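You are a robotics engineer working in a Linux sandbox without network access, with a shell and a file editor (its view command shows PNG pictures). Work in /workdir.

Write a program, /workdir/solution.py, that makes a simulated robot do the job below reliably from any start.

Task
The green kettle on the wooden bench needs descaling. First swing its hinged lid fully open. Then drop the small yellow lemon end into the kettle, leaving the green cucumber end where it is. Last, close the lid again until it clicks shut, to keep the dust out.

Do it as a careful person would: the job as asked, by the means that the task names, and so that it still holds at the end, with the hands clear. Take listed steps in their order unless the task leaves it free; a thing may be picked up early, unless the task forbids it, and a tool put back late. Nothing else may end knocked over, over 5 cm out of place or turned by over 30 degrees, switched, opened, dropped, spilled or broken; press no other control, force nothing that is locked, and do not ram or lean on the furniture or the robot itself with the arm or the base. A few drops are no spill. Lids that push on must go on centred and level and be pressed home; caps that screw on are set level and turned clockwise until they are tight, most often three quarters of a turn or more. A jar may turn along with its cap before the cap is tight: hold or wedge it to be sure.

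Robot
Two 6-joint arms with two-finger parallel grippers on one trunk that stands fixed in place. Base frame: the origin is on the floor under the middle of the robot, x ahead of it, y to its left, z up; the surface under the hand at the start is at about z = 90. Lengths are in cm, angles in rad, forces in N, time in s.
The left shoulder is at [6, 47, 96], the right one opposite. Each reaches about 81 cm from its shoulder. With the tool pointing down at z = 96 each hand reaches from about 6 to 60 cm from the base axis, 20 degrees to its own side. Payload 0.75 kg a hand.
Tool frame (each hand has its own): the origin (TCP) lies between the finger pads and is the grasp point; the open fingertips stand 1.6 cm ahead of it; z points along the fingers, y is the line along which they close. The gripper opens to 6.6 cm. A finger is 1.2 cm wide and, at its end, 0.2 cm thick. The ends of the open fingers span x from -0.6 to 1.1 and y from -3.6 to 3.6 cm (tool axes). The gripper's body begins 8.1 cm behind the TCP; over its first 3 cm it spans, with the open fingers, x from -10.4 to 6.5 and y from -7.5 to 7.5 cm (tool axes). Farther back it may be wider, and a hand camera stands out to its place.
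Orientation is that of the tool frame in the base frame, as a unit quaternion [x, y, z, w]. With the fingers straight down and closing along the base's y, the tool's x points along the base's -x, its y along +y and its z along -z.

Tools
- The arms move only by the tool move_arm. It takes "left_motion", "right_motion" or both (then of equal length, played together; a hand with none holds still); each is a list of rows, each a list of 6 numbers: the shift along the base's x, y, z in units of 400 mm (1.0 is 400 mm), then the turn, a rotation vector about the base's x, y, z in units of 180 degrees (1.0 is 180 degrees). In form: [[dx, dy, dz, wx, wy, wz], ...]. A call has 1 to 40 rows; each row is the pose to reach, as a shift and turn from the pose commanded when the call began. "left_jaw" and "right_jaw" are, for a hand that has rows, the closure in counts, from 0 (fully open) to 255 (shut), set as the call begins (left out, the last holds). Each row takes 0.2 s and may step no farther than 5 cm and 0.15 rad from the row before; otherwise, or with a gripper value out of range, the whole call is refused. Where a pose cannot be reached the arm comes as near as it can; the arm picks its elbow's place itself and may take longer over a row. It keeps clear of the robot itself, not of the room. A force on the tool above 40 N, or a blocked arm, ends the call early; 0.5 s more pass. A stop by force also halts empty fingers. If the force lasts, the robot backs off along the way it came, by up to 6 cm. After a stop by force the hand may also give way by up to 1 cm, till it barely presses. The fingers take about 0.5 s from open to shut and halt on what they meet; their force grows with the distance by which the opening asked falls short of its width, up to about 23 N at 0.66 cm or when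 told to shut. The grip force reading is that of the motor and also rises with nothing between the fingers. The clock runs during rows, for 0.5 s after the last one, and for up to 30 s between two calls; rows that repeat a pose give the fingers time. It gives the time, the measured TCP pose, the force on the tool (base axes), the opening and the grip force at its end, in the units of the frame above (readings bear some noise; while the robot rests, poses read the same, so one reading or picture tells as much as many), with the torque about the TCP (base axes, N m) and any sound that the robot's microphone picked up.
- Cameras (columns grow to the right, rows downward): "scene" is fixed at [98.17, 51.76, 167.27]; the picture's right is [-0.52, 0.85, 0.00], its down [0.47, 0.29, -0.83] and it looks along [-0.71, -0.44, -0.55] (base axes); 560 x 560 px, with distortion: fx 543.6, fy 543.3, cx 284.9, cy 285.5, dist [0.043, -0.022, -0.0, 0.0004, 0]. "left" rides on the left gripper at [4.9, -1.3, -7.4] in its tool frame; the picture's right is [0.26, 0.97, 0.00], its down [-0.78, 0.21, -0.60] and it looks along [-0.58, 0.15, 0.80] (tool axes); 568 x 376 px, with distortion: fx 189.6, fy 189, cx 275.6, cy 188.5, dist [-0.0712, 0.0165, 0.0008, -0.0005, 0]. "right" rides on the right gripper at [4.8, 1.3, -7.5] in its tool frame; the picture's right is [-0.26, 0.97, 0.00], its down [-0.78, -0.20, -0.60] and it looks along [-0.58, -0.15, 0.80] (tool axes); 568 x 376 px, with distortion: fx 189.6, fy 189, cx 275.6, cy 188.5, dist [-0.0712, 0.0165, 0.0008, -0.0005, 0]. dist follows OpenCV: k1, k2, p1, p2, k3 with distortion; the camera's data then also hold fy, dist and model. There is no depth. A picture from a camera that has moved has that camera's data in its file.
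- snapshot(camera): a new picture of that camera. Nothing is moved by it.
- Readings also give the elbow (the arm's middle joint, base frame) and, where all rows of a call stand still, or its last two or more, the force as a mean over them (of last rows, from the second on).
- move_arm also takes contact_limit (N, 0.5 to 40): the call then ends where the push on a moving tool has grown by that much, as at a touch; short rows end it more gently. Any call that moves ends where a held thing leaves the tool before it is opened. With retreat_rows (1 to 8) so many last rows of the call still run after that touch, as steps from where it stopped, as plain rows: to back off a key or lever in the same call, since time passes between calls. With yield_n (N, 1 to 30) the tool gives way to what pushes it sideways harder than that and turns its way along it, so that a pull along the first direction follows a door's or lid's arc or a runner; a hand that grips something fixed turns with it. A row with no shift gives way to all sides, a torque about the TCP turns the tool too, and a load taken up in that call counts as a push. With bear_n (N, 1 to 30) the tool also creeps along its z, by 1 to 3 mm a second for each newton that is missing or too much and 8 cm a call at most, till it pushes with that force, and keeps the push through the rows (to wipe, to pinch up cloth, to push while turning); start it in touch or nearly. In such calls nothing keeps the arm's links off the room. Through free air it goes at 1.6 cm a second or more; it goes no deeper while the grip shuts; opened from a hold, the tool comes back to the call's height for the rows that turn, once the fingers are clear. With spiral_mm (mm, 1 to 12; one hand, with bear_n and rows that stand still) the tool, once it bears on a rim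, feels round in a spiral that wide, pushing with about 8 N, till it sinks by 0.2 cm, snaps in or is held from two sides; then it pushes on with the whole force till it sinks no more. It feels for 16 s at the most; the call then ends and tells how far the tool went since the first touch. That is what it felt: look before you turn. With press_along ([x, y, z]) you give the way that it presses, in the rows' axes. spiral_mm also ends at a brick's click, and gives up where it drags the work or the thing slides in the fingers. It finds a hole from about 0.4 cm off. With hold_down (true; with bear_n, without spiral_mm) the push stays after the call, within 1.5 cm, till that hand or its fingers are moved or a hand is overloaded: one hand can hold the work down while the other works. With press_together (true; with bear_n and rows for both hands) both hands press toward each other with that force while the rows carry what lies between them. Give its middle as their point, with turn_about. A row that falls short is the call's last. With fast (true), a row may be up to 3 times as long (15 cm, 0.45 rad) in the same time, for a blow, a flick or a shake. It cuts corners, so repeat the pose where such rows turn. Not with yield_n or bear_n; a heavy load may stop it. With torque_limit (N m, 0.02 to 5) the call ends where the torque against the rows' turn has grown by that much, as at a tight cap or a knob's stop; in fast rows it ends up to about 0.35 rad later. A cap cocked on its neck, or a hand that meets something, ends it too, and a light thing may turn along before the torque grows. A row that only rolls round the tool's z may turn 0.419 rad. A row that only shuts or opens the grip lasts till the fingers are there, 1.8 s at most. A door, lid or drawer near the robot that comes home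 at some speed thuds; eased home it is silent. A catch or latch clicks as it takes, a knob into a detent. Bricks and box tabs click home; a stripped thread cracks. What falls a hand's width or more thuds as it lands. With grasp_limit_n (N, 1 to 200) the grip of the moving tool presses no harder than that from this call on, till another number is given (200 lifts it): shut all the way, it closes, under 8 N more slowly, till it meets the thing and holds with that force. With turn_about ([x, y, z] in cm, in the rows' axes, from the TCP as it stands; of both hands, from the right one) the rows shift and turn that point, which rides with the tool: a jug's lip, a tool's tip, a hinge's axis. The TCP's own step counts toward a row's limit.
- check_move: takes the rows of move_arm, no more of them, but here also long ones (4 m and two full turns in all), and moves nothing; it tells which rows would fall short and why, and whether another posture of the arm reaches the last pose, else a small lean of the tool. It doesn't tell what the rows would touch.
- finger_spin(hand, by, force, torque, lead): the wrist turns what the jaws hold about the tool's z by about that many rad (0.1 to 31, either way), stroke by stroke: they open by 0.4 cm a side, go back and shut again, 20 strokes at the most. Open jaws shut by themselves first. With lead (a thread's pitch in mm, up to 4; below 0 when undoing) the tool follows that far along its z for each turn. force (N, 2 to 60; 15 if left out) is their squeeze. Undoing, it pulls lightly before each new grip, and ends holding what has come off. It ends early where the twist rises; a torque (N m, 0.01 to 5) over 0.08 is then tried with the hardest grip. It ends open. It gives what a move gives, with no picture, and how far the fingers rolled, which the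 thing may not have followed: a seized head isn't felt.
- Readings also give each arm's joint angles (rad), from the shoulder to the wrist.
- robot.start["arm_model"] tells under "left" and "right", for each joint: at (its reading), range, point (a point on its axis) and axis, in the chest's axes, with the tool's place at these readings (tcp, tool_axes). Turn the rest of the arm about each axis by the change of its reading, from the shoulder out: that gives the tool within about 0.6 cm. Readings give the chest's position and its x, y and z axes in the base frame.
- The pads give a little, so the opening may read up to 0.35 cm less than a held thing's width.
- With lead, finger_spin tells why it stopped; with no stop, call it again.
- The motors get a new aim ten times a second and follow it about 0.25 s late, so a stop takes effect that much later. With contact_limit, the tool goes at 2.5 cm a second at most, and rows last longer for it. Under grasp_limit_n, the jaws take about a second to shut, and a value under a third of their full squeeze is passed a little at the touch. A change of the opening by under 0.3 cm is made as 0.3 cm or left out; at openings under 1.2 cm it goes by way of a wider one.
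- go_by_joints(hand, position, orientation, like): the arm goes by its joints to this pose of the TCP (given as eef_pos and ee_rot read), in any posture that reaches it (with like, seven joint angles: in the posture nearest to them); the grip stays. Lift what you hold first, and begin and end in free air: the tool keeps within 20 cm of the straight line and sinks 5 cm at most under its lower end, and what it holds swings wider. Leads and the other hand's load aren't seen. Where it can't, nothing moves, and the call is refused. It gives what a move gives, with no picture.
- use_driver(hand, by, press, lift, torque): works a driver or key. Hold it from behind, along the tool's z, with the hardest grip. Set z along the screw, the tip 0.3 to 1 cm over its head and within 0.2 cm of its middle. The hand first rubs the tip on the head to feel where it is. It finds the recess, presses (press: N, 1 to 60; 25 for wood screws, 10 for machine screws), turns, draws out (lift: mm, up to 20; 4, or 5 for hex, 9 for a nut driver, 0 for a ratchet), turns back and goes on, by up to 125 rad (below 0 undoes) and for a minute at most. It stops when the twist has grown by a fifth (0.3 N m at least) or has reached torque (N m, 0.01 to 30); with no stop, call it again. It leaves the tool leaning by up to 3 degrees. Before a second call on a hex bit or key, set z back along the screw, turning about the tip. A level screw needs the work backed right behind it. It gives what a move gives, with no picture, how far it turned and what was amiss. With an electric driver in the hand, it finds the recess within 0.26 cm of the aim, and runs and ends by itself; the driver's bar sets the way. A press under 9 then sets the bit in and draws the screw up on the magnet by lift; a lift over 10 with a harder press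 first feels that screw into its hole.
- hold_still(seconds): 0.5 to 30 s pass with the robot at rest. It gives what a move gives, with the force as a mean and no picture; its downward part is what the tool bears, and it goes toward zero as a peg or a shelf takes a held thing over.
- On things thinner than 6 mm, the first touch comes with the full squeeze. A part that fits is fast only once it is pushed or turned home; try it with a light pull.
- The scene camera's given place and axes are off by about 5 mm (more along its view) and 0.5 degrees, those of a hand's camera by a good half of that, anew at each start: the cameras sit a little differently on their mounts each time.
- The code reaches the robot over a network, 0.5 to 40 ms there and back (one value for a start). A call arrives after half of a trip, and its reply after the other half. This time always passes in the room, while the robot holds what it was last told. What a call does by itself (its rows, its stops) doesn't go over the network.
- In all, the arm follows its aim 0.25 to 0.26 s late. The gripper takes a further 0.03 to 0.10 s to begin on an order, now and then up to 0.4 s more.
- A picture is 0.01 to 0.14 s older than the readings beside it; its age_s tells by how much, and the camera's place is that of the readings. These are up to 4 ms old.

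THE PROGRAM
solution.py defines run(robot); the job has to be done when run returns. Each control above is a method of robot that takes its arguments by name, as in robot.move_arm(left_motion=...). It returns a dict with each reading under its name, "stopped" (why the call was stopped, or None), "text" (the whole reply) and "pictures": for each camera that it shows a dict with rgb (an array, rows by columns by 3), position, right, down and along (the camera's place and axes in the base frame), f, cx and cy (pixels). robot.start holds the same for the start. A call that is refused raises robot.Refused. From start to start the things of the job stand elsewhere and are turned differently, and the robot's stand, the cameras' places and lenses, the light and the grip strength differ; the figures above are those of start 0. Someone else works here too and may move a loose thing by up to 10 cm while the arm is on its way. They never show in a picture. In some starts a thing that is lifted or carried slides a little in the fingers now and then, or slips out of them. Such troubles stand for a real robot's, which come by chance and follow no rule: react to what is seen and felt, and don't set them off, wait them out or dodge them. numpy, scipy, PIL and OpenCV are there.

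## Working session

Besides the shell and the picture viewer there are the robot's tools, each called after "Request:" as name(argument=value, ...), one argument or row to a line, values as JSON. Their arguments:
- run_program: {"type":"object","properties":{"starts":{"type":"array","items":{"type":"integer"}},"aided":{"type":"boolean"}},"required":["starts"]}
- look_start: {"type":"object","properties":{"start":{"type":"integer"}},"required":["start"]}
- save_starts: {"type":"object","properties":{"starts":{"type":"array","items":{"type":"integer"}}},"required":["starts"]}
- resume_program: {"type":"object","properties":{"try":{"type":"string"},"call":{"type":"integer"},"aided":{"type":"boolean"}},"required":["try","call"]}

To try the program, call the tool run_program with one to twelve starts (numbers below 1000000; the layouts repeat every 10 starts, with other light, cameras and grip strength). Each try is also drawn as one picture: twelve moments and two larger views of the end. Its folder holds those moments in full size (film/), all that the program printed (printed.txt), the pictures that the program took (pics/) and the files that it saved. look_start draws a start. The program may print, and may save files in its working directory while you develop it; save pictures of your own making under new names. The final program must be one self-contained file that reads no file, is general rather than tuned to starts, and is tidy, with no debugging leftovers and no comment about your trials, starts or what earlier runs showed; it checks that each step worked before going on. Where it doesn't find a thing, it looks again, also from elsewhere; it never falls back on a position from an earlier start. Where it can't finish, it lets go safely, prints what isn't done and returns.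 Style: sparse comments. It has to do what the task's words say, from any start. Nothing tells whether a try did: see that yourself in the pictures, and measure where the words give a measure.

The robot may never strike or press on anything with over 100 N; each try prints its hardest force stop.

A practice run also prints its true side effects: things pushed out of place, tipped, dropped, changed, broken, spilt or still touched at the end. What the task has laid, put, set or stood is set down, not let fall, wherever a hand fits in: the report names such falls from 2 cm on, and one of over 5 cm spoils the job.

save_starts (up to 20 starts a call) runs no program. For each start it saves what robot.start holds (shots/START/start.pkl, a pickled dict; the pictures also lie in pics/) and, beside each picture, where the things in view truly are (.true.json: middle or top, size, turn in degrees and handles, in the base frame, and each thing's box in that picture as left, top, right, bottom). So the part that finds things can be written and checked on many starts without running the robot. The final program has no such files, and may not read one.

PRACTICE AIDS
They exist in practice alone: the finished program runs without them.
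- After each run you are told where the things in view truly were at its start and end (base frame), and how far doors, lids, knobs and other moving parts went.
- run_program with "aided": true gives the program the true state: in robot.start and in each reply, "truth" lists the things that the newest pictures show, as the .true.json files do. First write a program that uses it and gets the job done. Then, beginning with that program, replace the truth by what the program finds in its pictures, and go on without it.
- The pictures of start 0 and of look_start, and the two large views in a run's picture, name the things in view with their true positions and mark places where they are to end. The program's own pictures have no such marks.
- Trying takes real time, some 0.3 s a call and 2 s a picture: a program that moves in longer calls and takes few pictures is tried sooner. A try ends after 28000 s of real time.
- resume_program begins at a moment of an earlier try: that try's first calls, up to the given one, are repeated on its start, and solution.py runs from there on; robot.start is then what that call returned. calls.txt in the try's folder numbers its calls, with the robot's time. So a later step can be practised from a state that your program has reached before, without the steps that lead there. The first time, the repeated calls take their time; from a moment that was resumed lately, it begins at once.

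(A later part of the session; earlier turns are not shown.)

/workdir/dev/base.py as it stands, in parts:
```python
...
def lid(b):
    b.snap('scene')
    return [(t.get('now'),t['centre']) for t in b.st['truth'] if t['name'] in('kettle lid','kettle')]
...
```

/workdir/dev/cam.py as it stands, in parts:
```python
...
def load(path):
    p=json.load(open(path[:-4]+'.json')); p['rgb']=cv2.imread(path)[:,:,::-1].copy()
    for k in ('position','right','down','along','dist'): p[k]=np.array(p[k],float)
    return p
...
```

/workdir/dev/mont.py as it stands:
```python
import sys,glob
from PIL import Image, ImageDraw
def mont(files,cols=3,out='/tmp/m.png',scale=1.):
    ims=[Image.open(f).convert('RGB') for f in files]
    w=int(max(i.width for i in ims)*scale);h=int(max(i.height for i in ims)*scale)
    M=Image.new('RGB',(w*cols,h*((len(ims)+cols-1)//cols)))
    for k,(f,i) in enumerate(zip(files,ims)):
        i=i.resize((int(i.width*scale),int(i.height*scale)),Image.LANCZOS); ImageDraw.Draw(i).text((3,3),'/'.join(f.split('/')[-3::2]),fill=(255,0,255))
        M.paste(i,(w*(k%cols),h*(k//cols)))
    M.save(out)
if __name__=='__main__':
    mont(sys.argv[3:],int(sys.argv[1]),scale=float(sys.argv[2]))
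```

```bash
cd /workdir; for r in 004 005 006 007 008; do echo == $r; cat runs/${r}_start0/printed.txt | cut -c1-220 | tail -32; done; ls runs/008_start0; cat runs/008_start0/calls.txt | cut -c1-160 | tail -30
```

```text
== 004
at         t=16.7 left [ 45.04  -1.03 112.08] F [ 3.2 -1.4  4.7] T [ 0.13  0.01 -0.46] op 6.59 0.1 q [0.63 0.46 0.   1.25 1.41 0.92 1.55]  []
shut       t=18.3 left [ 44.79  -1.19 112.03] F [-4.1  2.4  3.5] T [ 0.13 -0.29  0.44] op 2.08 23.4 q [0.64 0.46 0.   1.25 1.41 0.92 1.55]  []
a3         t=19.3 left [ 44.8   -1.19 112.04] F [-17.4  11.6  -3.9] T [-0.19 -0.2   0.44] op 2.08 22.8 q [0.64 0.46 0.   1.25 1.41 0.93 1.55]  []
[ 44.79  -1.19 112.39] [('kettle lid', 0.0, [46.6, -1.0, 109.9]), ('kettle', None, [49.4, -1.1, 99.8])]
a6         t=20.3 left [ 44.87  -1.19 112.08] F [-17.9  12.4  -6.1] T [-0.19 -0.14  0.44] op 2.08 23.0 q [0.64 0.46 0.   1.24 1.39 0.93 1.57]  []
[ 44.79  -1.19 112.75] [('kettle lid', 0.0, [46.7, -1.0, 109.9]), ('kettle', None, [49.4, -1.1, 99.8])]
a9         t=21.3 left [ 45.02  -1.28 112.13] F [-17.4  11.7  -7.1] T [-0.15 -0.26  0.45] op 2.05 22.4 q [0.63 0.47 0.   1.22 1.38 0.93 1.63]  []
[ 44.91  -1.19 113.15] [('kettle lid', 0.1, [46.8, -1.1, 110.0]), ('kettle', None, [49.5, -1.1, 99.8])]
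a12        t=22.3 left [ 45.31  -1.33 112.25] F [-19.1  11.9  -9.1] T [-0.16 -0.24  0.42] op 2.05 22.7 q [0.63 0.48 0.   1.19 1.36 0.96 1.71]  []
[ 45.05  -1.19 113.53] [('kettle lid', 0.1, [47.1, -1.1, 110.0]), ('kettle', None, [49.6, -1.1, 99.9])]
a15        t=23.3 left [ 45.53  -1.3  112.37] F [-19.6  12.5  -8.8] T [ 0.07 -0.35  0.43] op 2.02 23.0 q [0.62 0.49 0.   1.17 1.35 0.97 1.77]  []
[ 45.22  -1.19 113.91] [('kettle lid', 0.1, [47.2, -1.1, 110.1]), ('kettle', None, [49.7, -1.1, 99.9])]
a18        t=24.2 left [ 45.98  -1.15 112.53] F [-19.2  14.  -11. ] T [ 0.1  -0.32  0.51] op 2.02 22.9 q [0.61 0.51 0.   1.13 1.33 0.99 1.84]  []
[ 45.4   -1.19 114.29] [('kettle lid', 0.1, [47.6, -0.9, 110.2]), ('kettle', None, [49.9, -1.0, 100.0])]
a22        t=25.3 left [ 46.51  -1.03 112.75] F [-19.9  14.3 -13. ] T [ 0.06 -0.39  0.42] op 2.0 23.5 q [0.61 0.53 0.   1.09 1.32 1.01 1.93]  []
[ 45.67  -1.19 114.77] [('kettle lid', 0.1, [48.1, -0.8, 110.4]), ('kettle', None, [50.1, -1.0, 100.1])]
a30        t=26.3 left [ 47.27  -1.07 113.16] F [-23.   16.7 -14.8] T [ 0.25 -0.33  0.46] op 1.97 22.2 q [0.59 0.58 0.   0.99 1.3  1.07 2.13]  []
[ 46.31  -1.19 115.66] [('kettle lid', 0.1, [48.7, -0.8, 110.6]), ('kettle', None, [50.4, -1.2, 100.2])]
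a40        t=27.3 left [ 48.2   -1.29 113.55] F [-26.3  15.9 -18.8] T [ 0.17 -0.2   0.44] op 1.89 22.9 q [0.58 0.65 0.   0.86 1.29 1.12 2.37]  []
[ 47.28  -1.19 116.64] [('kettle lid', 0.1, [49.3, -1.1, 110.8]), ('kettle', None, [50.5, -1.6, 100.4])]
open       t=29.0 left [ 48.03  -1.39 115.07] F [-11.    5.7  -6. ] T [ 0.03 -0.2   0.41] op 6.59 0.0 q [0.58 0.65 0.   0.83 1.31 1.13 2.38]  []
[('kettle lid', -0.0, [46.4, -3.1, 109.9]), ('kettle', None, [49.1, -2.8, 99.8])]
back       t=30.0 left [ 49.15   4.12 115.59] F [ 22.  -11.8   3.4] T [ 0.04 -0.15  0.43] op 6.59 0.0 q [0.48 0.56 0.   0.96 1.35 1.22 2.32]  []
[('kettle lid', -0.0, [46.4, -3.1, 109.9]), ('kettle', None, [49.1, -2.8, 99.8])]
[('kettle lid', -0.0, [46.4, -3.1, 109.9]), ('kettle', None, [49.1, -2.8, 99.8])]
== 005
v6      #2 l [ 45.    11.09 118.11] err [ 0.    0.09 -0.09] F [2.2 1.2 5.3] op 6.59  
        #3 r [ 36.78 -11.28 116.89] err [-0.22 -0.28 -0.71] F [-9.  -7.7 -5.8] op 6.59  
        #4 r [ 39.83  -1.33 112.96] err [-0.17 -0.33 -0.64] F [ -9.8 -12.   -5.7] op 0.0  
z3      #5 r [ 39.94  -1.03 112.6 ] err [-0.06 -0.03  0.  ] F [3.7 0.7 6.9] op 0.0  
z2      #6 r [ 40.01  -0.96 111.63] err [0.01 0.04 0.03] F [2.3 0.4 5.9] op 0.0  
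z1      #7 r [ 40.01  -0.98 110.66] err [0.01 0.02 0.06] F [3.6 0.9 7.2] op 0.0  
[(-0.0, [46.6, -1.0, 109.9]), (None, [49.4, -1.0, 99.8])]
z0      #8 r [ 39.98  -0.96 109.82] err [-0.02  0.04  0.22] F [4.3 2.1 7.7] op 0.0  
z-1     #9 r [ 39.97  -0.93 109.82] err [-0.03  0.07  1.22] F [ 8.1  3.9 13.8] op 0.0  
[(-0.0, [46.6, -1.0, 109.9]), (None, [49.4, -1.0, 99.8])]
z-2     #10 r [ 39.93  -0.94 109.83] err [-0.07  0.06  2.23] F [ 9.   7.1 18. ] op 0.0  
z-3     #11 r [ 39.9   -0.93 109.88] err [-0.1   0.07  3.28] F [11.3  6.5 23.3] op 0.0  
z-4     #12 r [ 39.89  -0.92 109.92] err [-0.11  0.08  4.32] F [ 7.2  4.4 28.5] op 0.0  
[(-0.0, [46.6, -1.0, 109.9]), (None, [49.4, -1.0, 99.8])]
app     #13 l [ 44.97   4.16 113.94] err [-0.03  0.16 -0.76] F [-13.7  10.2  -3.8] op 4.29  
app     #14 l [ 44.92  -0.92 113.02] err [-0.08  0.08 -0.68] F [-14.   12.1  -4. ] op 4.29  
app     #15 l [ 44.99  -1.   111.64] err [-0.01  0.    0.14] F [ 3.7 -1.3  8.3] op 4.29  
{'left': ([np.float64(45.0), np.float64(-1.0), np.float64(111.5)], [np.float64(-0.5495251793179633), np.float64(0.5495251793179634), np.float64(-0.44499671605030994), np.float64(-0.4449967160503098)]), 'right': ([np.floa
== 006
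shut    #1 l [ 44.8   -1.06 111.68] err [-0.2  -0.06  0.18] F [1.2 1.5 6. ] op 2.08  
0.5     #2 l [ 44.79  -1.05 111.69] err [-0.01  0.01 -0.49] F [-11.5   7.5  -1.5] op 2.08  
        #2 r [ 39.88  -0.97 109.89] err [-0.12  0.03  4.29] F [ 5.2  4.4 25. ] op 0.0  
[(-0.0, [46.6, -1.0, 109.9]), (None, [49.4, -1.0, 99.8])]
1.0     #3 l [ 44.79  -1.05 111.7 ] err [-0.01  0.01 -0.98] F [-13.6   8.7  -4.1] op 2.08  
        #3 r [ 39.88  -0.97 109.89] err [-0.12  0.03  4.29] F [ 5.4  3.5 23.8] op 0.0  
[(0.0, [46.6, -1.0, 109.9]), (None, [49.4, -1.0, 99.8])]
1.5     #4 l [ 44.8   -1.06 111.71] err [ 0.    0.   -1.47] F [-19.4  14.   -8.7] op 2.08  
        #4 r [ 39.88  -0.97 109.89] err [-0.12  0.03  4.29] F [ 5.4  3.2 25.1] op 0.0  
[(0.1, [46.6, -1.0, 109.9]), (None, [49.4, -1.0, 99.8])]
2.0     #5 l [ 44.81  -1.07 111.72] err [ 0.01 -0.01 -1.96] F [-22.4  17.5 -11. ] op 2.08  
        #5 r [ 39.88  -0.98 109.89] err [-0.12  0.02  4.29] F [ 4.1  2.7 25. ] op 0.0  
[(0.1, [46.6, -1.0, 109.9]), (None, [49.4, -1.0, 99.8])]
2.5     #6 l [ 44.82  -1.08 111.73] err [ 0.02 -0.02 -2.45] F [-24.5  20.7 -14. ] op 2.08  
        #6 r [ 39.88  -0.98 109.89] err [-0.12  0.02  4.29] F [ 4.3  2.9 24. ] op 0.0  
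[(0.1, [46.6, -1.0, 109.9]), (None, [49.4, -1.0, 99.8])]
3.0     #7 l [ 44.81  -1.11 111.75] err [ 0.01 -0.05 -2.93] F [-26.3  21.6 -14.6] op 2.08  
        #7 r [ 39.89  -0.99 109.9 ] err [-0.11  0.01  4.3 ] F [ 4.3  2.6 24.5] op 0.0  
[(0.1, [46.6, -1.0, 109.9]), (None, [49.4, -1.1, 99.8])]
3.5     #8 l [ 44.83  -1.14 111.77] err [ 0.03 -0.08 -3.41] F [-27.6  20.3 -19. ] op 2.05  
        #8 r [ 39.9   -1.   109.91] err [-0.1   0.    4.31] F [ 4.4  2.2 24.6] op 0.0  
[(0.2, [46.6, -1.0, 109.9]), (None, [49.4, -1.1, 99.8])]
4.0     #9 l [ 45.22  -1.13 112.96] err [ 0.42 -0.07 -2.72] F [-10.5   8.8  -9.9] op 2.02  
        #9 r [ 39.8   -0.95 109.92] err [-0.2   0.05  4.32] F [ 3.9  2.4 23.7] op 0.0  
[(10.0, [46.6, -1.0, 110.9]), (None, [49.4, -1.1, 99.8])]
== 007
15      #1 l [ 45.89  -1.07 114.27] err [ 0.37 -0.01 -0.82] F [-12.9   5.5  -5.4] op 2.02  
[(21.5, [46.8, -0.9, 112.1]), (None, [49.4, -1.0, 99.9])]
22      #2 l [ 46.15  -1.16 114.41] err [ 0.13 -0.1  -0.69] F [-15.6   6.7  -5.3] op 2.02  
[(24.0, [47.0, -1.0, 112.3]), (None, [49.4, -1.0, 99.8])]
30      #3 l [ 46.83  -1.18 115.17] err [ 0.12 -0.12 -0.77] F [-19.5  10.1  -6.1] op 2.02  
[(31.7, [47.4, -1.0, 113.0]), (None, [49.4, -1.0, 99.8])]
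        #4 l [ 46.84  -1.18 115.16] err [ 0.13 -0.12 -0.78] F [-0.9  0.8 -1.2] op 4.32  
[(2.9, [46.6, -1.0, 110.2]), (None, [49.4, -1.0, 99.8])]
[(2.9, [46.6, -1.0, 110.2]), (None, [49.4, -1.0, 99.8])]
        #5 l [ 46.84  -1.18 115.18] err [ 0.13 -0.12 -0.76] F [ 3.3 -2.9  1.6] op 0.0  
[(2.9, [46.6, -1.0, 110.2]), (None, [49.4, -1.0, 99.8])]
40      #6 l [ 47.76  -1.17 115.95] err [ 0.04 -0.11 -0.9 ] F [-18.7  10.7  -4.8] op 0.0  
[(2.9, [46.6, -1.0, 110.2]), (None, [49.4, -1.0, 99.8])] [0.571, 0.691, 0.0, 0.731, 1.302, 1.204, 2.515]
50      #7 l [ 48.96  -1.25 116.64] err [ 0.08 -0.19 -0.93] F [-23.5  13.3  -8.1] op 0.0  
[(2.9, [46.6, -1.0, 110.2]), (None, [49.4, -1.0, 99.8])] [0.555, 0.799, 0.0, 0.531, 1.312, 1.255, 2.768]
60      #8 l [ 49.77  -1.31 116.99] err [-0.37 -0.25 -1.08] F [-7.4  2.1  0.9] op 0.0  
[(2.9, [46.6, -1.0, 110.2]), (None, [49.4, -1.0, 99.8])] [0.545, 0.953, 0.0, 0.241, 1.312, 1.306, 3.005]
70      #9 l [ 49.82  -1.26 116.99] err [-1.65 -0.2  -1.36] F [-3.8  0.5  0.9] op 0.0  
[(2.9, [46.6, -1.0, 110.2]), (None, [49.4, -1.0, 99.8])] [0.543, 0.951, 0.0, 0.243, 1.314, 1.306, 3.018]
76      #10 l [ 49.93  -1.21 116.7 ] err [-2.36 -0.15 -1.7 ] F [ 1.  -2.4  2.5] op 0.0  
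[(2.9, [46.6, -1.0, 110.2]), (None, [49.4, -1.0, 99.8])] [0.541, 0.949, 0.0, 0.26, 1.323, 1.304, 3.03]
82      #11 l [ 50.05  -1.1  116.62] err [-3.05 -0.04 -1.75] F [-6.6  2.3  0.3] op 0.0  
[(2.9, [46.6, -1.0, 110.2]), (None, [49.4, -1.0, 99.8])] [0.538, 0.949, 0.0, 0.269, 1.335, 1.304, 3.047]
88      #12 l [ 50.14  -1.04 116.52] err [-3.77  0.02 -1.74] F [-9.9  4.3 -1.3] op 0.0  
[(2.9, [46.6, -1.0, 110.2]), (None, [49.4, -1.0, 99.8])] [0.536, 0.949, 0.0, 0.274, 1.34, 1.306, 3.056]
        #13 l [ 50.16  -0.97 116.79] err [-3.75  0.09 -1.47] F [-4.7  2.4 -0.9] op 4.29  
[(2.9, [46.6, -1.0, 110.2]), (None, [49.4, -1.0, 99.8])]
back    #14 l [ 52.64   6.47 114.83] err [-3.03 -0.27 -3.43] F [ 27.8 -12.1   4.6] op 4.29  
[(2.9, [46.6, -1.0, 110.2]), (None, [49.4, -1.0, 99.8])]
[(2.9, [46.5, -0.8, 110.2]), (None, [49.3, -0.8, 99.8])]
== 008
ik [ 0.27  0.22  0.    1.4  -1.63 -1.39 -1.61] 0.0005729032609257484
bj      #1 r [ 53.14 -50.43 122.15] err [-0.13 -0.17 -0.97] F [-12.2  -1.9  -8.7] op 6.59  
[ 0.09 -0.15  0.    1.52 -0.55  0.8  -0.54] [0.087, -0.147, 0.0, 1.536, -0.539, 0.82, -0.534]
bj      #2 r [ 60.28 -32.29 131.09] err [ 0.34 -0.19 -1.04] F [-14.6  -2.8  -5.9] op 6.59  
[ 0.18  0.03  0.    1.46 -1.09 -0.29 -1.07] [0.175, 0.037, 0.0, 1.477, -1.103, -0.284, -1.059]
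bj      #3 r [ 45.31 -16.1  120.5 ] err [ 0.31 -0.1  -0.7 ] F [-13.5  -3.1  -5.6] op 6.59  
[ 0.27  0.22  0.    1.4  -1.63 -1.39 -1.61] [0.264, 0.22, 0.0, 1.417, -1.635, -1.381, -1.606]
ik [ 0.56 -0.1   0.    1.7  -2.01 -0.84 -1.29] 0.00017387171800547127
bj      #4 l [ 48.08  49.69 121.8 ] err [-0.1   0.11 -0.2 ] F [0.  0.6 6. ] op 6.59  
[ 0.19 -0.26  0.    1.62 -0.67  0.99 -0.43] [0.183, -0.251, 0.0, 1.618, -0.661, 1.004, -0.433]
bj      #5 l [ 53.53  30.12 130.29] err [ 0.14  0.25 -0.16] F [ 0.7 -1.9  1.8] op 6.59  
[ 0.38 -0.18  0.    1.66 -1.34  0.07 -0.86] [0.372, -0.175, 0.0, 1.667, -1.396, 0.08, -0.803]
bj      #6 l [ 38.05  11.09 118.56] err [ 0.25  0.09 -0.04] F [ 0.8 -1.1  4.4] op 6.59  
[ 0.56 -0.1   0.    1.7  -2.01 -0.84 -1.29] [0.56, -0.096, 0.0, 1.705, -2.009, -0.831, -1.29]
        #7 r [ 45.07  -9.05 115.74] err [ 0.07 -0.05 -0.46] F [-4.8 -3.5 -0.1] op 6.59  
        #8 l [ 39.84   2.21 113.74] err [ 0.04  0.21 -0.86] F [-10.2  10.9  -4.5] op 6.59  
        #9 l [ 39.8   -0.82 111.22] err [ 0.    0.18 -0.88] F [-10.5  10.9  -1.1] op 0.0  
        #10 l [ 39.88  -0.96 110.44] err [0.08 0.04 4.84] F [ 13.7 -10.   32.3] op 0.0  
[(-0.0, [46.6, -1.0, 109.9]), (None, [49.4, -1.0, 99.8])]
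app     #11 r [ 44.93  -4.09 113.56] err [-0.07 -0.09 -1.14] F [-16.  -10.9  -3.3] op 4.29  
app     #12 r [ 44.99  -1.12 113.04] err [-0.01 -0.12 -1.16] F [-15.9 -11.3  -4.6] op 4.29  
app     #13 r [ 45.11  -0.95 112.23] err [ 0.11  0.05 -0.47] F [4.3 1.4 6.5] op 4.29  
calls.txt
cmd.pkl
film
film.png
log.pkl
pics
printed.txt
solution.py
1 2.0 s go_by_joints
2 3.9 s go_by_joints
3 5.9 s go_by_joints
4 5.9 s snapshot
5 7.7 s go_by_joints
6 9.4 s go_by_joints
7 11.2 s go_by_joints
8 11.2 s snapshot
9 12.8 s move_arm
10 12.8 s snapshot
11 14.7 s move_arm
12 14.7 s snapshot
13 15.7 s move_arm
14 15.7 s snapshot
15 15.7 s snapshot
16 18.9 s move_arm
17 18.9 s snapshot
18 19.0 s snapshot
19 20.1 s move_arm
20 20.1 s snapshot
21 21.1 s move_arm
22 21.1 s snapshot
23 22.1 s move_arm
24 22.1 s snapshot
25 22.1 s snapshot
```

View /workdir/start0/pics/000_scene.png

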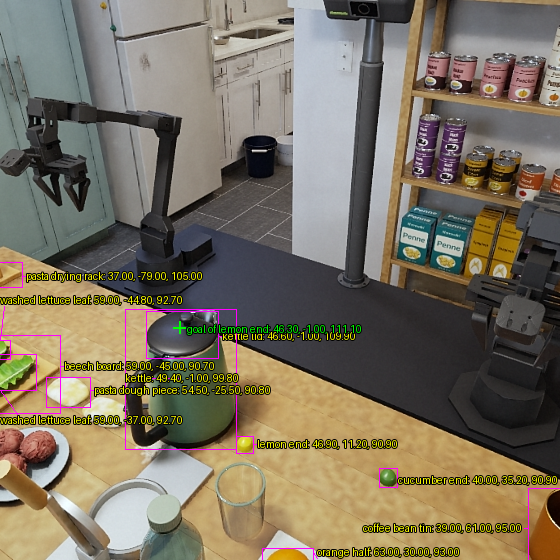

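```bash
cd /workdir; ls runs/009_start1/pics/*.png; python3 dev/mont.py 3 0.9 $(ls runs/009_start1/pics/*.png | sed -n '4,9p;12,14p'); python3 -c "
import pickle; I=pickle.load(open('/tmp/I2.pkl','rb')); print(type(I), len(I))"; cat dev/fing.py | head -40
```

```text
runs/009_start1/pics/000_left.png
runs/009_start1/pics/000_right.png
runs/009_start1/pics/000_scene.png
runs/009_start1/pics/006_right.png
runs/009_start1/pics/011_left.png
runs/009_start1/pics/013_right.png
runs/009_start1/pics/015_right.png
runs/009_start1/pics/019_left.png
runs/009_start1/pics/021_left.png
runs/009_start1/pics/023_scene.png
runs/009_start1/pics/027_left.png
runs/009_start1/pics/030_left.png
runs/009_start1/pics/032_left.png
runs/009_start1/pics/034_left.png
<class 'tuple'> 2
from cam import *
import glob
ims=[]
for cam in ('left','right'):
    P=[load(f'../shots/{s}/pics/000_{cam}.png') for s in range(20)]
    E=np.mean([cv2.Canny(cv2.GaussianBlur(p['rgb'],(0,0),.8),40,120)>0 for p in P],0)
    M=np.mean([p['rgb'].max(2)<70 for p in P],0)
    q=dict(P[0]); q['rgb']=np.dstack([np.clip(E*600,0,255),M*160,M*160]).astype(np.uint8)
    ims.append(crop(q,(275,165),(100,60),4,[],True))
for s in (1,3):
    F=sorted(glob.glob(f'../runs/009_start{s}/pics/*_left.png'))
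    ims+= [cv2.resize(load(f)['rgb'],(400,265),interpolation=cv2.INTER_AREA) for f in F[-4:]]
top=np.hstack(ims[:2]); bot=np.vstack([np.hstack(ims[2:6]),np.hstack(ims[6:])])
cv2.imwrite('/tmp/m.png',np.vstack([top,bot])[:,:,::-1])
```

View /tmp/m.png

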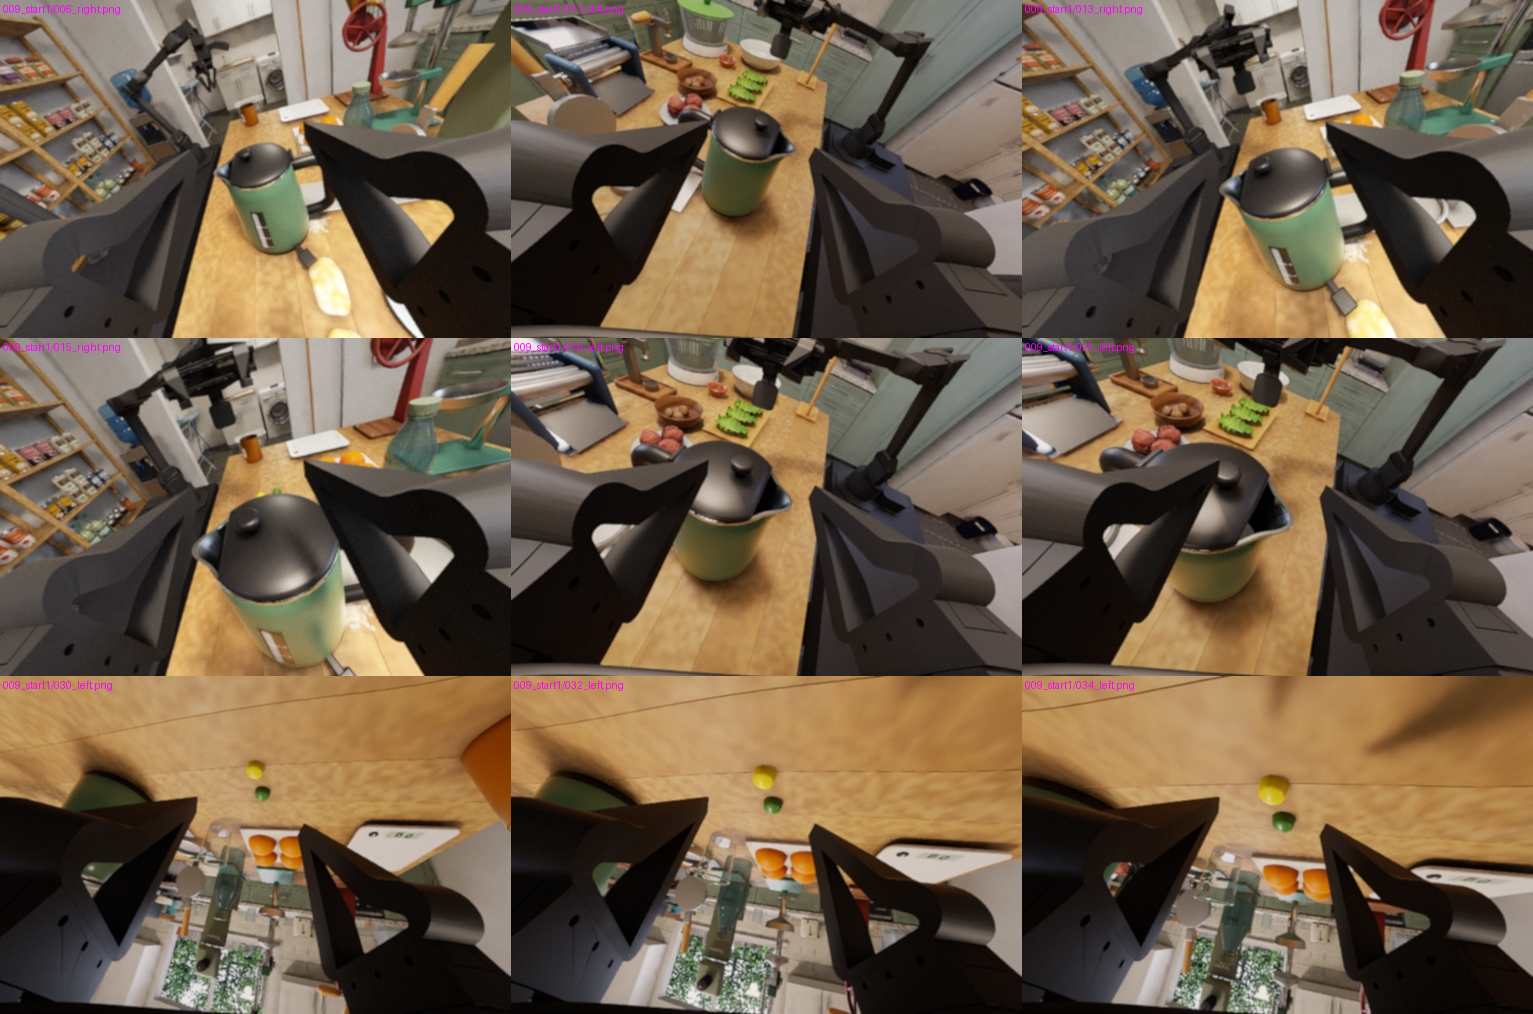

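```bash
mkdir -p /workdir/src; cd /workdir/src; cat > a_geo.py <<'EOF'
"""Open the kettle's lid, drop the lemon end in, and close the lid until it clicks.

Lengths are in cm and poses are 4x4 matrices. The arms' readings are off by several
degrees, so each hand measures what it is about to touch with its own camera.
"""
import cv2
import numpy as np
from scipy.spatial.transform import Rotation

BENCH = 90.0
UP = np.array([0.0, 0.0, 1.0])


class Failed(Exception):
    pass


# ---------------------------------------------------------------- geometry

def pose(position=(0, 0, 0), rotation=np.eye(3)):
    T = np.eye(4)
    T[:3, :3], T[:3, 3] = rotation, position
    return T


def turn(vector):
    return Rotation.from_rotvec(vector).as_matrix()


def turn_between(A, B):
    return Rotation.from_matrix(B[:3, :3] @ A[:3, :3].T).as_rotvec()


def apply(T, points):
    return np.asarray(points, float) @ T[:3, :3].T + T[:3, 3]


def shifted(T, by):
    return pose(by) @ T


def twist(d):
    return pose(d[:3], turn(d[3:6]))


def unit(v):
    return v / (np.linalg.norm(v, axis=-1, keepdims=True) + 1e-12)


def tool(position, heading, pitch, camera_up=False):
    """Tool pose with level jaws; heading and downward pitch of the fingers in degrees."""
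    a, p = np.radians([heading, pitch])
    z = np.array([np.cos(p) * np.cos(a), np.cos(p) * np.sin(a), -np.sin(p)])
    y = np.array([-np.sin(a), np.cos(a), 0]) * (-1 if camera_up else 1)
    return pose(position, np.c_[np.cross(y, z), y, z])


EOF
cat > b_cam.py <<'EOF'
# ---------------------------------------------------------------- pictures

# Outlines of the open fingers in the left hand's picture; the right hand's is its mirror image.
FINGERS = [[(0, 112), (60, 126), (128, 133), (216, 123), (221, 130), (218, 142), (178, 225), (135, 312),
            (120, 320), (84, 376), (0, 376)],
           [(330, 162), (337, 154), (348, 166), (440, 205), (470, 212), (545, 240), (568, 270), (568, 376),
            (385, 376), (364, 335), (345, 240)]]


class View:
    def __init__(self, name, picture):
        self.name, self.rgb = name, np.asarray(picture["rgb"])
        self.eye = np.array(picture["position"], float)
        axes = np.array([picture["right"], picture["down"], picture["along"]], float).T
        self.pose = pose(self.eye, Rotation.from_matrix(axes).as_matrix())
        self.focal = np.array([picture["f"], picture.get("fy", picture["f"])])
        self.centre = np.array([picture["cx"], picture["cy"]])
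        self.dist = np.array(picture.get("dist", np.zeros(5)), float)
        hidden = np.zeros(self.rgb.shape[:2], np.uint8)
        if name != "scene":
            for outline in FINGERS:
                if name == "right":
                    outline = [(551 - u if 0 < u < 568 else 568 - u, v + 3) for u, v in outline]
                cv2.fillPoly(hidden, [np.array(outline, np.int32)], 1)
        self.free = 1 - cv2.dilate(hidden, np.ones((13, 13), np.uint8)).astype(np.float32)

    def project(self, points):
        c = (np.asarray(points, float) - self.eye) @ self.pose[:3, :3]
        depth = np.maximum(c[..., 2], 0.01)
        x, y = np.clip(c[..., 0] / depth, -3, 3), np.clip(c[..., 1] / depth, -3, 3)
        k1, k2, p1, p2, k3 = self.dist
        r = np.minimum(x * x + y * y, 4)
        g = 1 + r * (k1 + r * (k2 + r * k3))
        bent = [x * g + 2 * p1 * x * y + p2 * (r + 2 * x * x), y * g + p1 * (r + 2 * y * y) + 2 * p2 * x * y]
        return np.stack(bent, -1) * self.focal + self.centre

    def rays(self, pixels):
        flat = (np.asarray(pixels, float).reshape(-1, 1, 2) - self.centre) / self.focal
        flat = cv2.undistortPoints(flat, np.eye(3), self.dist).reshape(-1, 2)
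        return unit(np.c_[flat, np.ones(len(flat))]) @ self.pose[:3, :3].T

    def logs(self, blur):
        return np.log(cv2.GaussianBlur(self.rgb.astype(np.float32), (0, 0), blur) + 12)

    def gradients(self, blur):
        r, g, b = np.moveaxis(self.logs(blur), 2, 0)
        channels = np.dstack([(r + g + b) / 3, 2.5 * (g - r), 1.5 * (r - b)])
        return [cv2.Sobel(channels, -1, dx, 1 - dx, scale=1 / 8) * self.free[..., None] for dx in (1, 0)]

    def doubt(self, frame):
        """Covariance of the twist by which this camera's pose error displaces a frame."""
        if self.name == "scene":
            pivot, shift, angle = self.eye, 0.6, 0.01
        else:
            pivot, shift, angle = apply(self.pose, [0, 0, 9]), 1.0, 0.06
        lever = apply(np.linalg.inv(frame), pivot)
        modes = np.diag([shift] * 3 + [angle] * 3)
        modes[:3, 3:] = angle * np.cross(lever, np.eye(3)).T
        return modes @ modes.T


def sample(image, pixels):
    shape = pixels.shape[:-1]
    uv = pixels.astype(np.float32).reshape(shape[0], -1, 2)
    return cv2.remap(image, uv[..., 0], uv[..., 1], cv2.INTER_LINEAR).reshape(shape + image.shape[2:])


EOF
cat > c_kettle.py <<'EOF'
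# ---------------------------------------------------------------- the kettle

# The kettle's frame: origin under the body's axis, x towards the handle, z up.
HINGE = np.array([6.1, 0, 19.9])
KNOB = np.array([-1.3, 0, 22.15])
RIM_HEIGHT = 19.06
FULLY_OPEN = 82.0
TAPER = 0.1
ANY, DARK, LIGHT, GREEN = range(4)
HANDLE = np.array([(7.2, 17.5), (8.3, 17.65), (9.3, 17.75), (10.45, 17.55), (11.4, 16.9), (12.05, 15.95)]
                  + [(12.3 + 0.049 * i, 14.8 - 0.99 * i) for i in range(9)]
                  + [(12.45, 5.7), (11.8, 4.75), (10.85, 4.1), (9.7, 3.9), (8.6, 3.55)])


def lid_pose(angle):
    return pose(HINGE, turn([0, np.radians(angle), 0])) @ pose(-HINGE)


def wall(z):
    return 7.85 - TAPER * z


def spout(bearing):
    return np.exp(-(np.abs(np.pi - np.abs(bearing)) / 0.29) ** 1.72)


def ring(radius, z, bearing, x=0.0):
    return np.c_[x + radius * np.cos(bearing), radius * np.sin(bearing), z + 0 * bearing]


def in_kettle(points, angle):
    x, y, z = np.moveaxis(points, -1, 0)
    bulge = 2.15 * spout(np.arctan2(y, x)) * np.clip((z - 15.5) / 4, 0, 1) ** 2
    inside = (z > 0) & (z < RIM_HEIGHT + 0.15) & (np.hypot(x, y) < wall(z) + bulge - 0.06)
    x, y, z = np.moveaxis(apply(np.linalg.inv(lid_pose(angle)), points), -1, 0)
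    r = np.hypot(x, y)
    inside |= (r < 5.82) & (x > -4.24) & (z > 19.18) & (z < 20.43 - 0.7 * (r / 5.5) ** 2)
    return inside | (np.hypot(x - KNOB[0], y) < 1) & (np.abs(z - KNOB[2]) < 0.3)


def kettle_edges(eye, angle):
    """Edges seen from eye: points, outward normals, kinds of contrast, and which belong to the lid."""
    parts = []

    def add(points, thickness, outward, kind, lid=False, backed=None):
        outward = np.asarray(outward, float)
        if lid:
            points, outward = apply(lid_pose(angle), points), outward @ lid_pose(angle)[:3, :3].T
        normal = unit(np.cross(np.gradient(points, axis=0), points - eye))
        normal *= np.sign((normal * outward).sum(1, keepdims=True) + 1e-12)
        points = points + thickness * normal
        sight = unit(eye - points)[:, None] * np.arange(0.5, 22, 0.35)[None, :, None]
        near = (points + 0.1 * normal)[:, None]
        seen = ~in_kettle(near + sight, angle).any(1)
        if backed is not None:
            seen &= in_kettle(near - sight, angle).any(1) == backed
        parts.append((points[seen], normal[seen], np.full(seen.sum(), kind), np.full(seen.sum(), lid)))

    shut = angle < 30
    facing = np.arctan2(eye[1], eye[0])
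    half = np.arccos(np.clip(wall(eye[2]) / np.hypot(*eye[:2]), -0.9, 0.9))
    fan = np.linspace(-1, 1, 30)
    b = facing + 0.85 * half * fan
    add(ring(7.75, 1.03, b), 0, ring(1, -0.3, b), LIGHT)
    b = facing + 0.8 * min(half, 1.4) * fan
    add(ring(7.88, 0, b), 0, ring(1, -0.3, b), DARK)
    z = np.linspace(2.5, 16.5, 15)
    for b in (facing - half + 0 * z, facing + half + 0 * z):
        add(ring(wall(z), z, b), 0, ring(1, 0, b), ANY)
    b = (facing + 1.25 * fan + np.pi) % (2 * np.pi) - np.pi
    add(ring(5.98 + 2.16 * spout(b), 18.78 + 0.23 * spout(b), b), 0, ring(-0.3, 1, b), GREEN, backed=True)
    b = np.arange(-0.75, 0.76, 0.0875) if shut else np.arange(-2.7, 2.71, 0.0875)
    b = (b + 2 * np.pi) % (2 * np.pi) - np.pi
    add(ring(5.77 + 2.15 * spout(b), RIM_HEIGHT + 0.23 * spout(b), b), 0.12, ring(1, 0, b), ANY, backed=False)
    b = np.linspace(-2.35, 2.35, 56)
    add(ring(5.61, 19.48, b, 0.07), 0.29, ring(1, 0, b), ANY, lid=True, backed=False)
    y = np.linspace(-2.8, 2.8, 12)
    add(np.c_[0 * y - 4.14, y, 0 * y + 19.6], 0.2, [-1, 0, 0], LIGHT if angle < 10 else ANY, lid=True)
    b = np.linspace(0, 2 * np.pi, 18, endpoint=False)
    add(ring(0.85, KNOB[2], b, KNOB[0]), 0.3, ring(1, 0, b), ANY, lid=True)
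    handle = np.insert(HANDLE, 1, 0, axis=1)
    across = np.cross(np.gradient(handle, axis=0), handle - eye)
    add(handle, 1.03, across, DARK)
    add(handle, 1.03, -across, DARK)
    return [np.concatenate(column) for column in zip(*parts)]


def outline(view, K, angle):
    points, normals, kinds, on_lid = kettle_edges(apply(np.linalg.inv(K), view.eye), angle)
    pixels = view.project(apply(K, points))
    across = unit(view.project(apply(K, points + 0.05 * normals)) - pixels)
    return points, pixels, across, kinds, on_lid


def contrast(gradients, pixels, across, kinds):
    g = sample(gradients[0], pixels) * across[:, None, :1] + sample(gradients[1], pixels) * across[:, None, 1:]
    by_kind = [np.linalg.norm(g, axis=-1), g[..., 0], -g[..., 0], -g[..., 1]]
    return np.maximum(np.choose(kinds[:, None], by_kind), 0)


def nearest_edges(gradients, pixels, across, kinds, width):
    steps = np.arange(-2.5 * width - 1, 2.5 * width + 1.01, 0.25)
    e = contrast(gradients, pixels[:, None] + steps[None, :, None] * across[:, None], across, kinds)
    peak = (e >= np.roll(e, -1, 1)) & (e > np.roll(e, 1, 1))
    score = peak * e / (e + 0.06) * np.exp(-0.5 * (steps / width) ** 2)
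    return steps[score.argmax(1)], score.max(1)


def pixel_slopes(view, K, d, points):
    base = view.project(apply(K @ twist(d), points))
    return np.stack([view.project(apply(K @ twist(d + 1e-4 * e), points)) - base for e in np.eye(6)], -1) / 1e-4


def rough_fits(view, K, angle, stiffness, span):
    """Twists of K that put the outline on edges, found by sliding, scaling and rolling it in the picture."""
    gradients = view.gradients(1.5)
    points, pixels, across, kinds, _ = outline(view, K, angle)
    grid = np.arange(-span, span + 1, 2)
    slides = np.stack(np.meshgrid(grid, grid), -1).reshape(-1, 2)
    middle, tries = np.median(pixels, axis=0), []
    for scale in (0.9, 0.95, 1, 1.05, 1.1):
        for roll in (-0.1, -0.05, 0, 0.05, 0.1):
            placed = scale * (pixels - middle) @ turn([0, 0, roll])[:2, :2] + middle
            e = contrast(gradients, placed[:, None] + slides, across, kinds)
            score = (e / (e + 0.05)).mean(0)
            tries.append((score.max(), placed + slides[score.argmax()]))
    twists = []
    for _, placed in sorted(tries, key=lambda t: -t[0])[:3]:
        d = np.zeros(6)
        for _ in range(4):
            J = pixel_slopes(view, K, d, points).reshape(-1, 6)
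            miss = (placed - view.project(apply(K @ twist(d), points))).ravel()
            d = d + np.linalg.solve(0.002 * J.T @ J + stiffness, 0.002 * J.T @ miss - stiffness @ d)
        twists.append(d)
    return twists


def fit_kettle(view, K, angle, doubt, span=0):
    """Best pose near K for the edges in the picture, and how well they match (0 to 1)."""
    stiffness, gradients = np.linalg.inv(doubt), view.gradients(0.8)
    best = (K, 0.0)
    for d in [np.zeros(6)] + (rough_fits(view, K, angle, stiffness, span) if span else []):
        for width in (4, 4, 3, 3, 2, 2, 2, 1.5):
            points, pixels, across, kinds, _ = outline(view, K @ twist(d), angle)
            offset, score = nearest_edges(gradients, pixels, across, kinds, width)
            J = (pixel_slopes(view, K, d, points) * across[..., None]).sum(1)
            step = np.zeros(6)
            for _ in range(4):
                weight = (score / max(1, width / 2)) ** 2 / (1 + ((offset - J @ step) / (width / 2)) ** 2)
                step = np.linalg.solve(J.T @ (J * weight[:, None]) + stiffness,
                                       J.T @ (weight * offset) - stiffness @ d)
            d = d + step
        in_view = sample(view.free, pixels[None])[0].sum()
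        match = score.sum() / max(in_view, 0.6 * len(score), 60)
        if match > best[1]:
            best = (K @ twist(d), match)
    return best


def search_kettle(view, angle):
    """Kettle pose from a picture alone: green patches of its size propose places, the edges decide."""
    r, g, b = np.moveaxis(view.logs(1.2), 2, 0)
    green = ((g - r > 0.03) & (g - b > 0.08) & (g - b < 0.75)).astype(np.float32) * view.free
    dark = (np.maximum(np.maximum(r, g), b) < np.log(110)).astype(np.float32) * view.free * (1 - green)
    places = np.array([(x, y, BENCH) for x in range(24, 76) for y in range(-50, 51)], float)
    facing = np.arctan2(*(view.eye - places).T[1::-1])

    def share(mask, spots):
        points = [places + ring(radius, z, facing + bearing) for radius, z, bearing in spots]
        return sample(mask, view.project(np.stack(points, 1))).mean(1)

    score = (share(green, [(wall(z), z, b) for z in (3, 7, 11, 15, 17) for b in (-1, -0.5, 0, 0.5, 1)])
             + 0.5 * share(dark, [(radius, 20, b) for radius in (2, 4) for b in range(6)])
             - 0.5 * share(green, [(wall(z) + 2, z, b) for z in (3, 9, 15) for b in (-1.5, 1.5)]))
    gradients = view.gradients(1.5)
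    grid = np.arange(-8, 9, 2)
    slides = np.stack(np.meshgrid(grid, grid), -1).reshape(-1, 2)
    guesses = []
    for _ in range(3):
        place = places[score.argmax()]
        if score.max() < 0.45:
            break
        score[np.linalg.norm(places - place, axis=1) < 6] = 0
        for yaw in range(0, 360, 15):
            K = pose(place, turn(np.radians(yaw) * UP))
            _, pixels, across, kinds, _ = outline(view, K, angle)
            e = contrast(gradients, pixels[:, None] + slides, across, kinds)
            guesses.append(((e / (e + 0.05)).mean(0).max(), K))
    on_bench = np.diag([3, 3, 0, 0, 0, 0.2]) ** 2
    span = 10 if view.name == "scene" else 20
    fits = [fit_kettle(view, K, angle, view.doubt(K) + on_bench, span)
            for _, K in sorted(guesses, key=lambda guess: -guess[0])[:4]]
    return max(fits, key=lambda fit: fit[1], default=(None, 0.0))


EOF
cat > /workdir/dev/t_scene.py <<'EOF'
import sys,pickle,time,json
exec(''.join(open(f'/workdir/src/{n}.py').read() for n in ('a_geo','b_cam','c_kettle')))
np.set_printoptions(precision=2,suppress=True)
KY={0:-1,1:-1,2:4,3:-1,4:-11,5:4,6:-1,7:-1,8:4,9:-1}
def one(s):
    st=pickle.load(open(f'/workdir/shots/{s}/start.pkl','rb')); t=time.time()
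    K,m=search_kettle(View('scene',st['pictures']['scene']),0)
    return s,(K[:3,3]-[46.3,KY[s%10],90],np.degrees(Rotation.from_matrix(K[:3,:3]).as_rotvec())) if K is not None else None,round(m,2),round(time.time()-t,1)
from multiprocessing import Pool
import os
cv2.setNumThreads(1)
for r in Pool(4).map(one,sorted(int(s) for s in os.listdir('/workdir/shots'))): print(*r)
EOF
cd /workdir; nproc; OMP_NUM_THREADS=1 python3 dev/t_scene.py
```

```text
2
0 (array([-0.24,  0.46,  0.94]), array([-0.28,  0.17, -0.35])) 0.71 2.4
1 (array([-0.28,  0.54,  0.6 ]), array([ 0.32, -0.2 ,  0.46])) 0.66 2.6
2 (array([-0.41, -0.12,  0.06]), array([-0.01,  0.01,  0.29])) 0.7 2.7
3 (array([ 1.35, -0.31,  0.96]), array([-0.36, -0.21, -0.87])) 0.69 2.2
4 (array([0.54, 0.13, 0.53]), array([ 0.14, -0.21,  0.12])) 0.71 2.9
5 (array([-0.39,  0.55,  0.16]), array([-0.01, -0.06,  0.35])) 0.66 2.8
6 (array([ 2.26, -0.17,  1.26]), array([-0.49, -0.5 ,  0.02])) 0.7 2.7
7 (array([ 0.02,  1.34, -0.23]), array([0.45, 0.09, 0.26])) 0.68 2.8
8 (array([ 0.95, -0.53, -0.49]), array([-0.1 ,  0.25, -0.29])) 0.74 2.5
9 (array([-0.27,  0.2 , -0.22]), array([-0.  , -0.3 ,  0.08])) 0.73 2.6
10 (array([ 0.24,  0.93, -0.16]), array([ 0.08, -0.32,  0.12])) 0.72 2.5
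11 (array([-0.65,  1.02,  0.02]), array([0.22, 0.12, 0.12])) 0.72 2.7
12 (array([0.05, 0.02, 0.28]), array([ 0.11, -0.07,  0.38])) 0.69 2.5
13 (array([ 0.23,  0.26, -0.5 ]), array([-0.42, -0.05, -0.4 ])) 0.7 2.4
14 (array([-0.19, -0.66,  0.71]), array([-0.32, -0.12, -0.46])) 0.73 2.7
15 (array([ 0.49, -0.88,  0.76]), array([-0.66, -0.22, -0.21])) 0.72 2.4
16 (array([-0.23, -0.88,  0.38]), array([-0.21, -0.18, -0.64])) 0.7 1.5
17 (array([-0.16, -0.5 ,  0.76]), array([-0.45, -0.03, -0.28])) 0.69 1.2
18 (array([0.71, 0.05, 0.18]), array([ 0.19, -0.08,  0.35])) 0.74 1.6
19 (array([-0.58,  0.89,  0.74]), array([ 0.28, -0.07,  0.32])) 0.68 1.3
```

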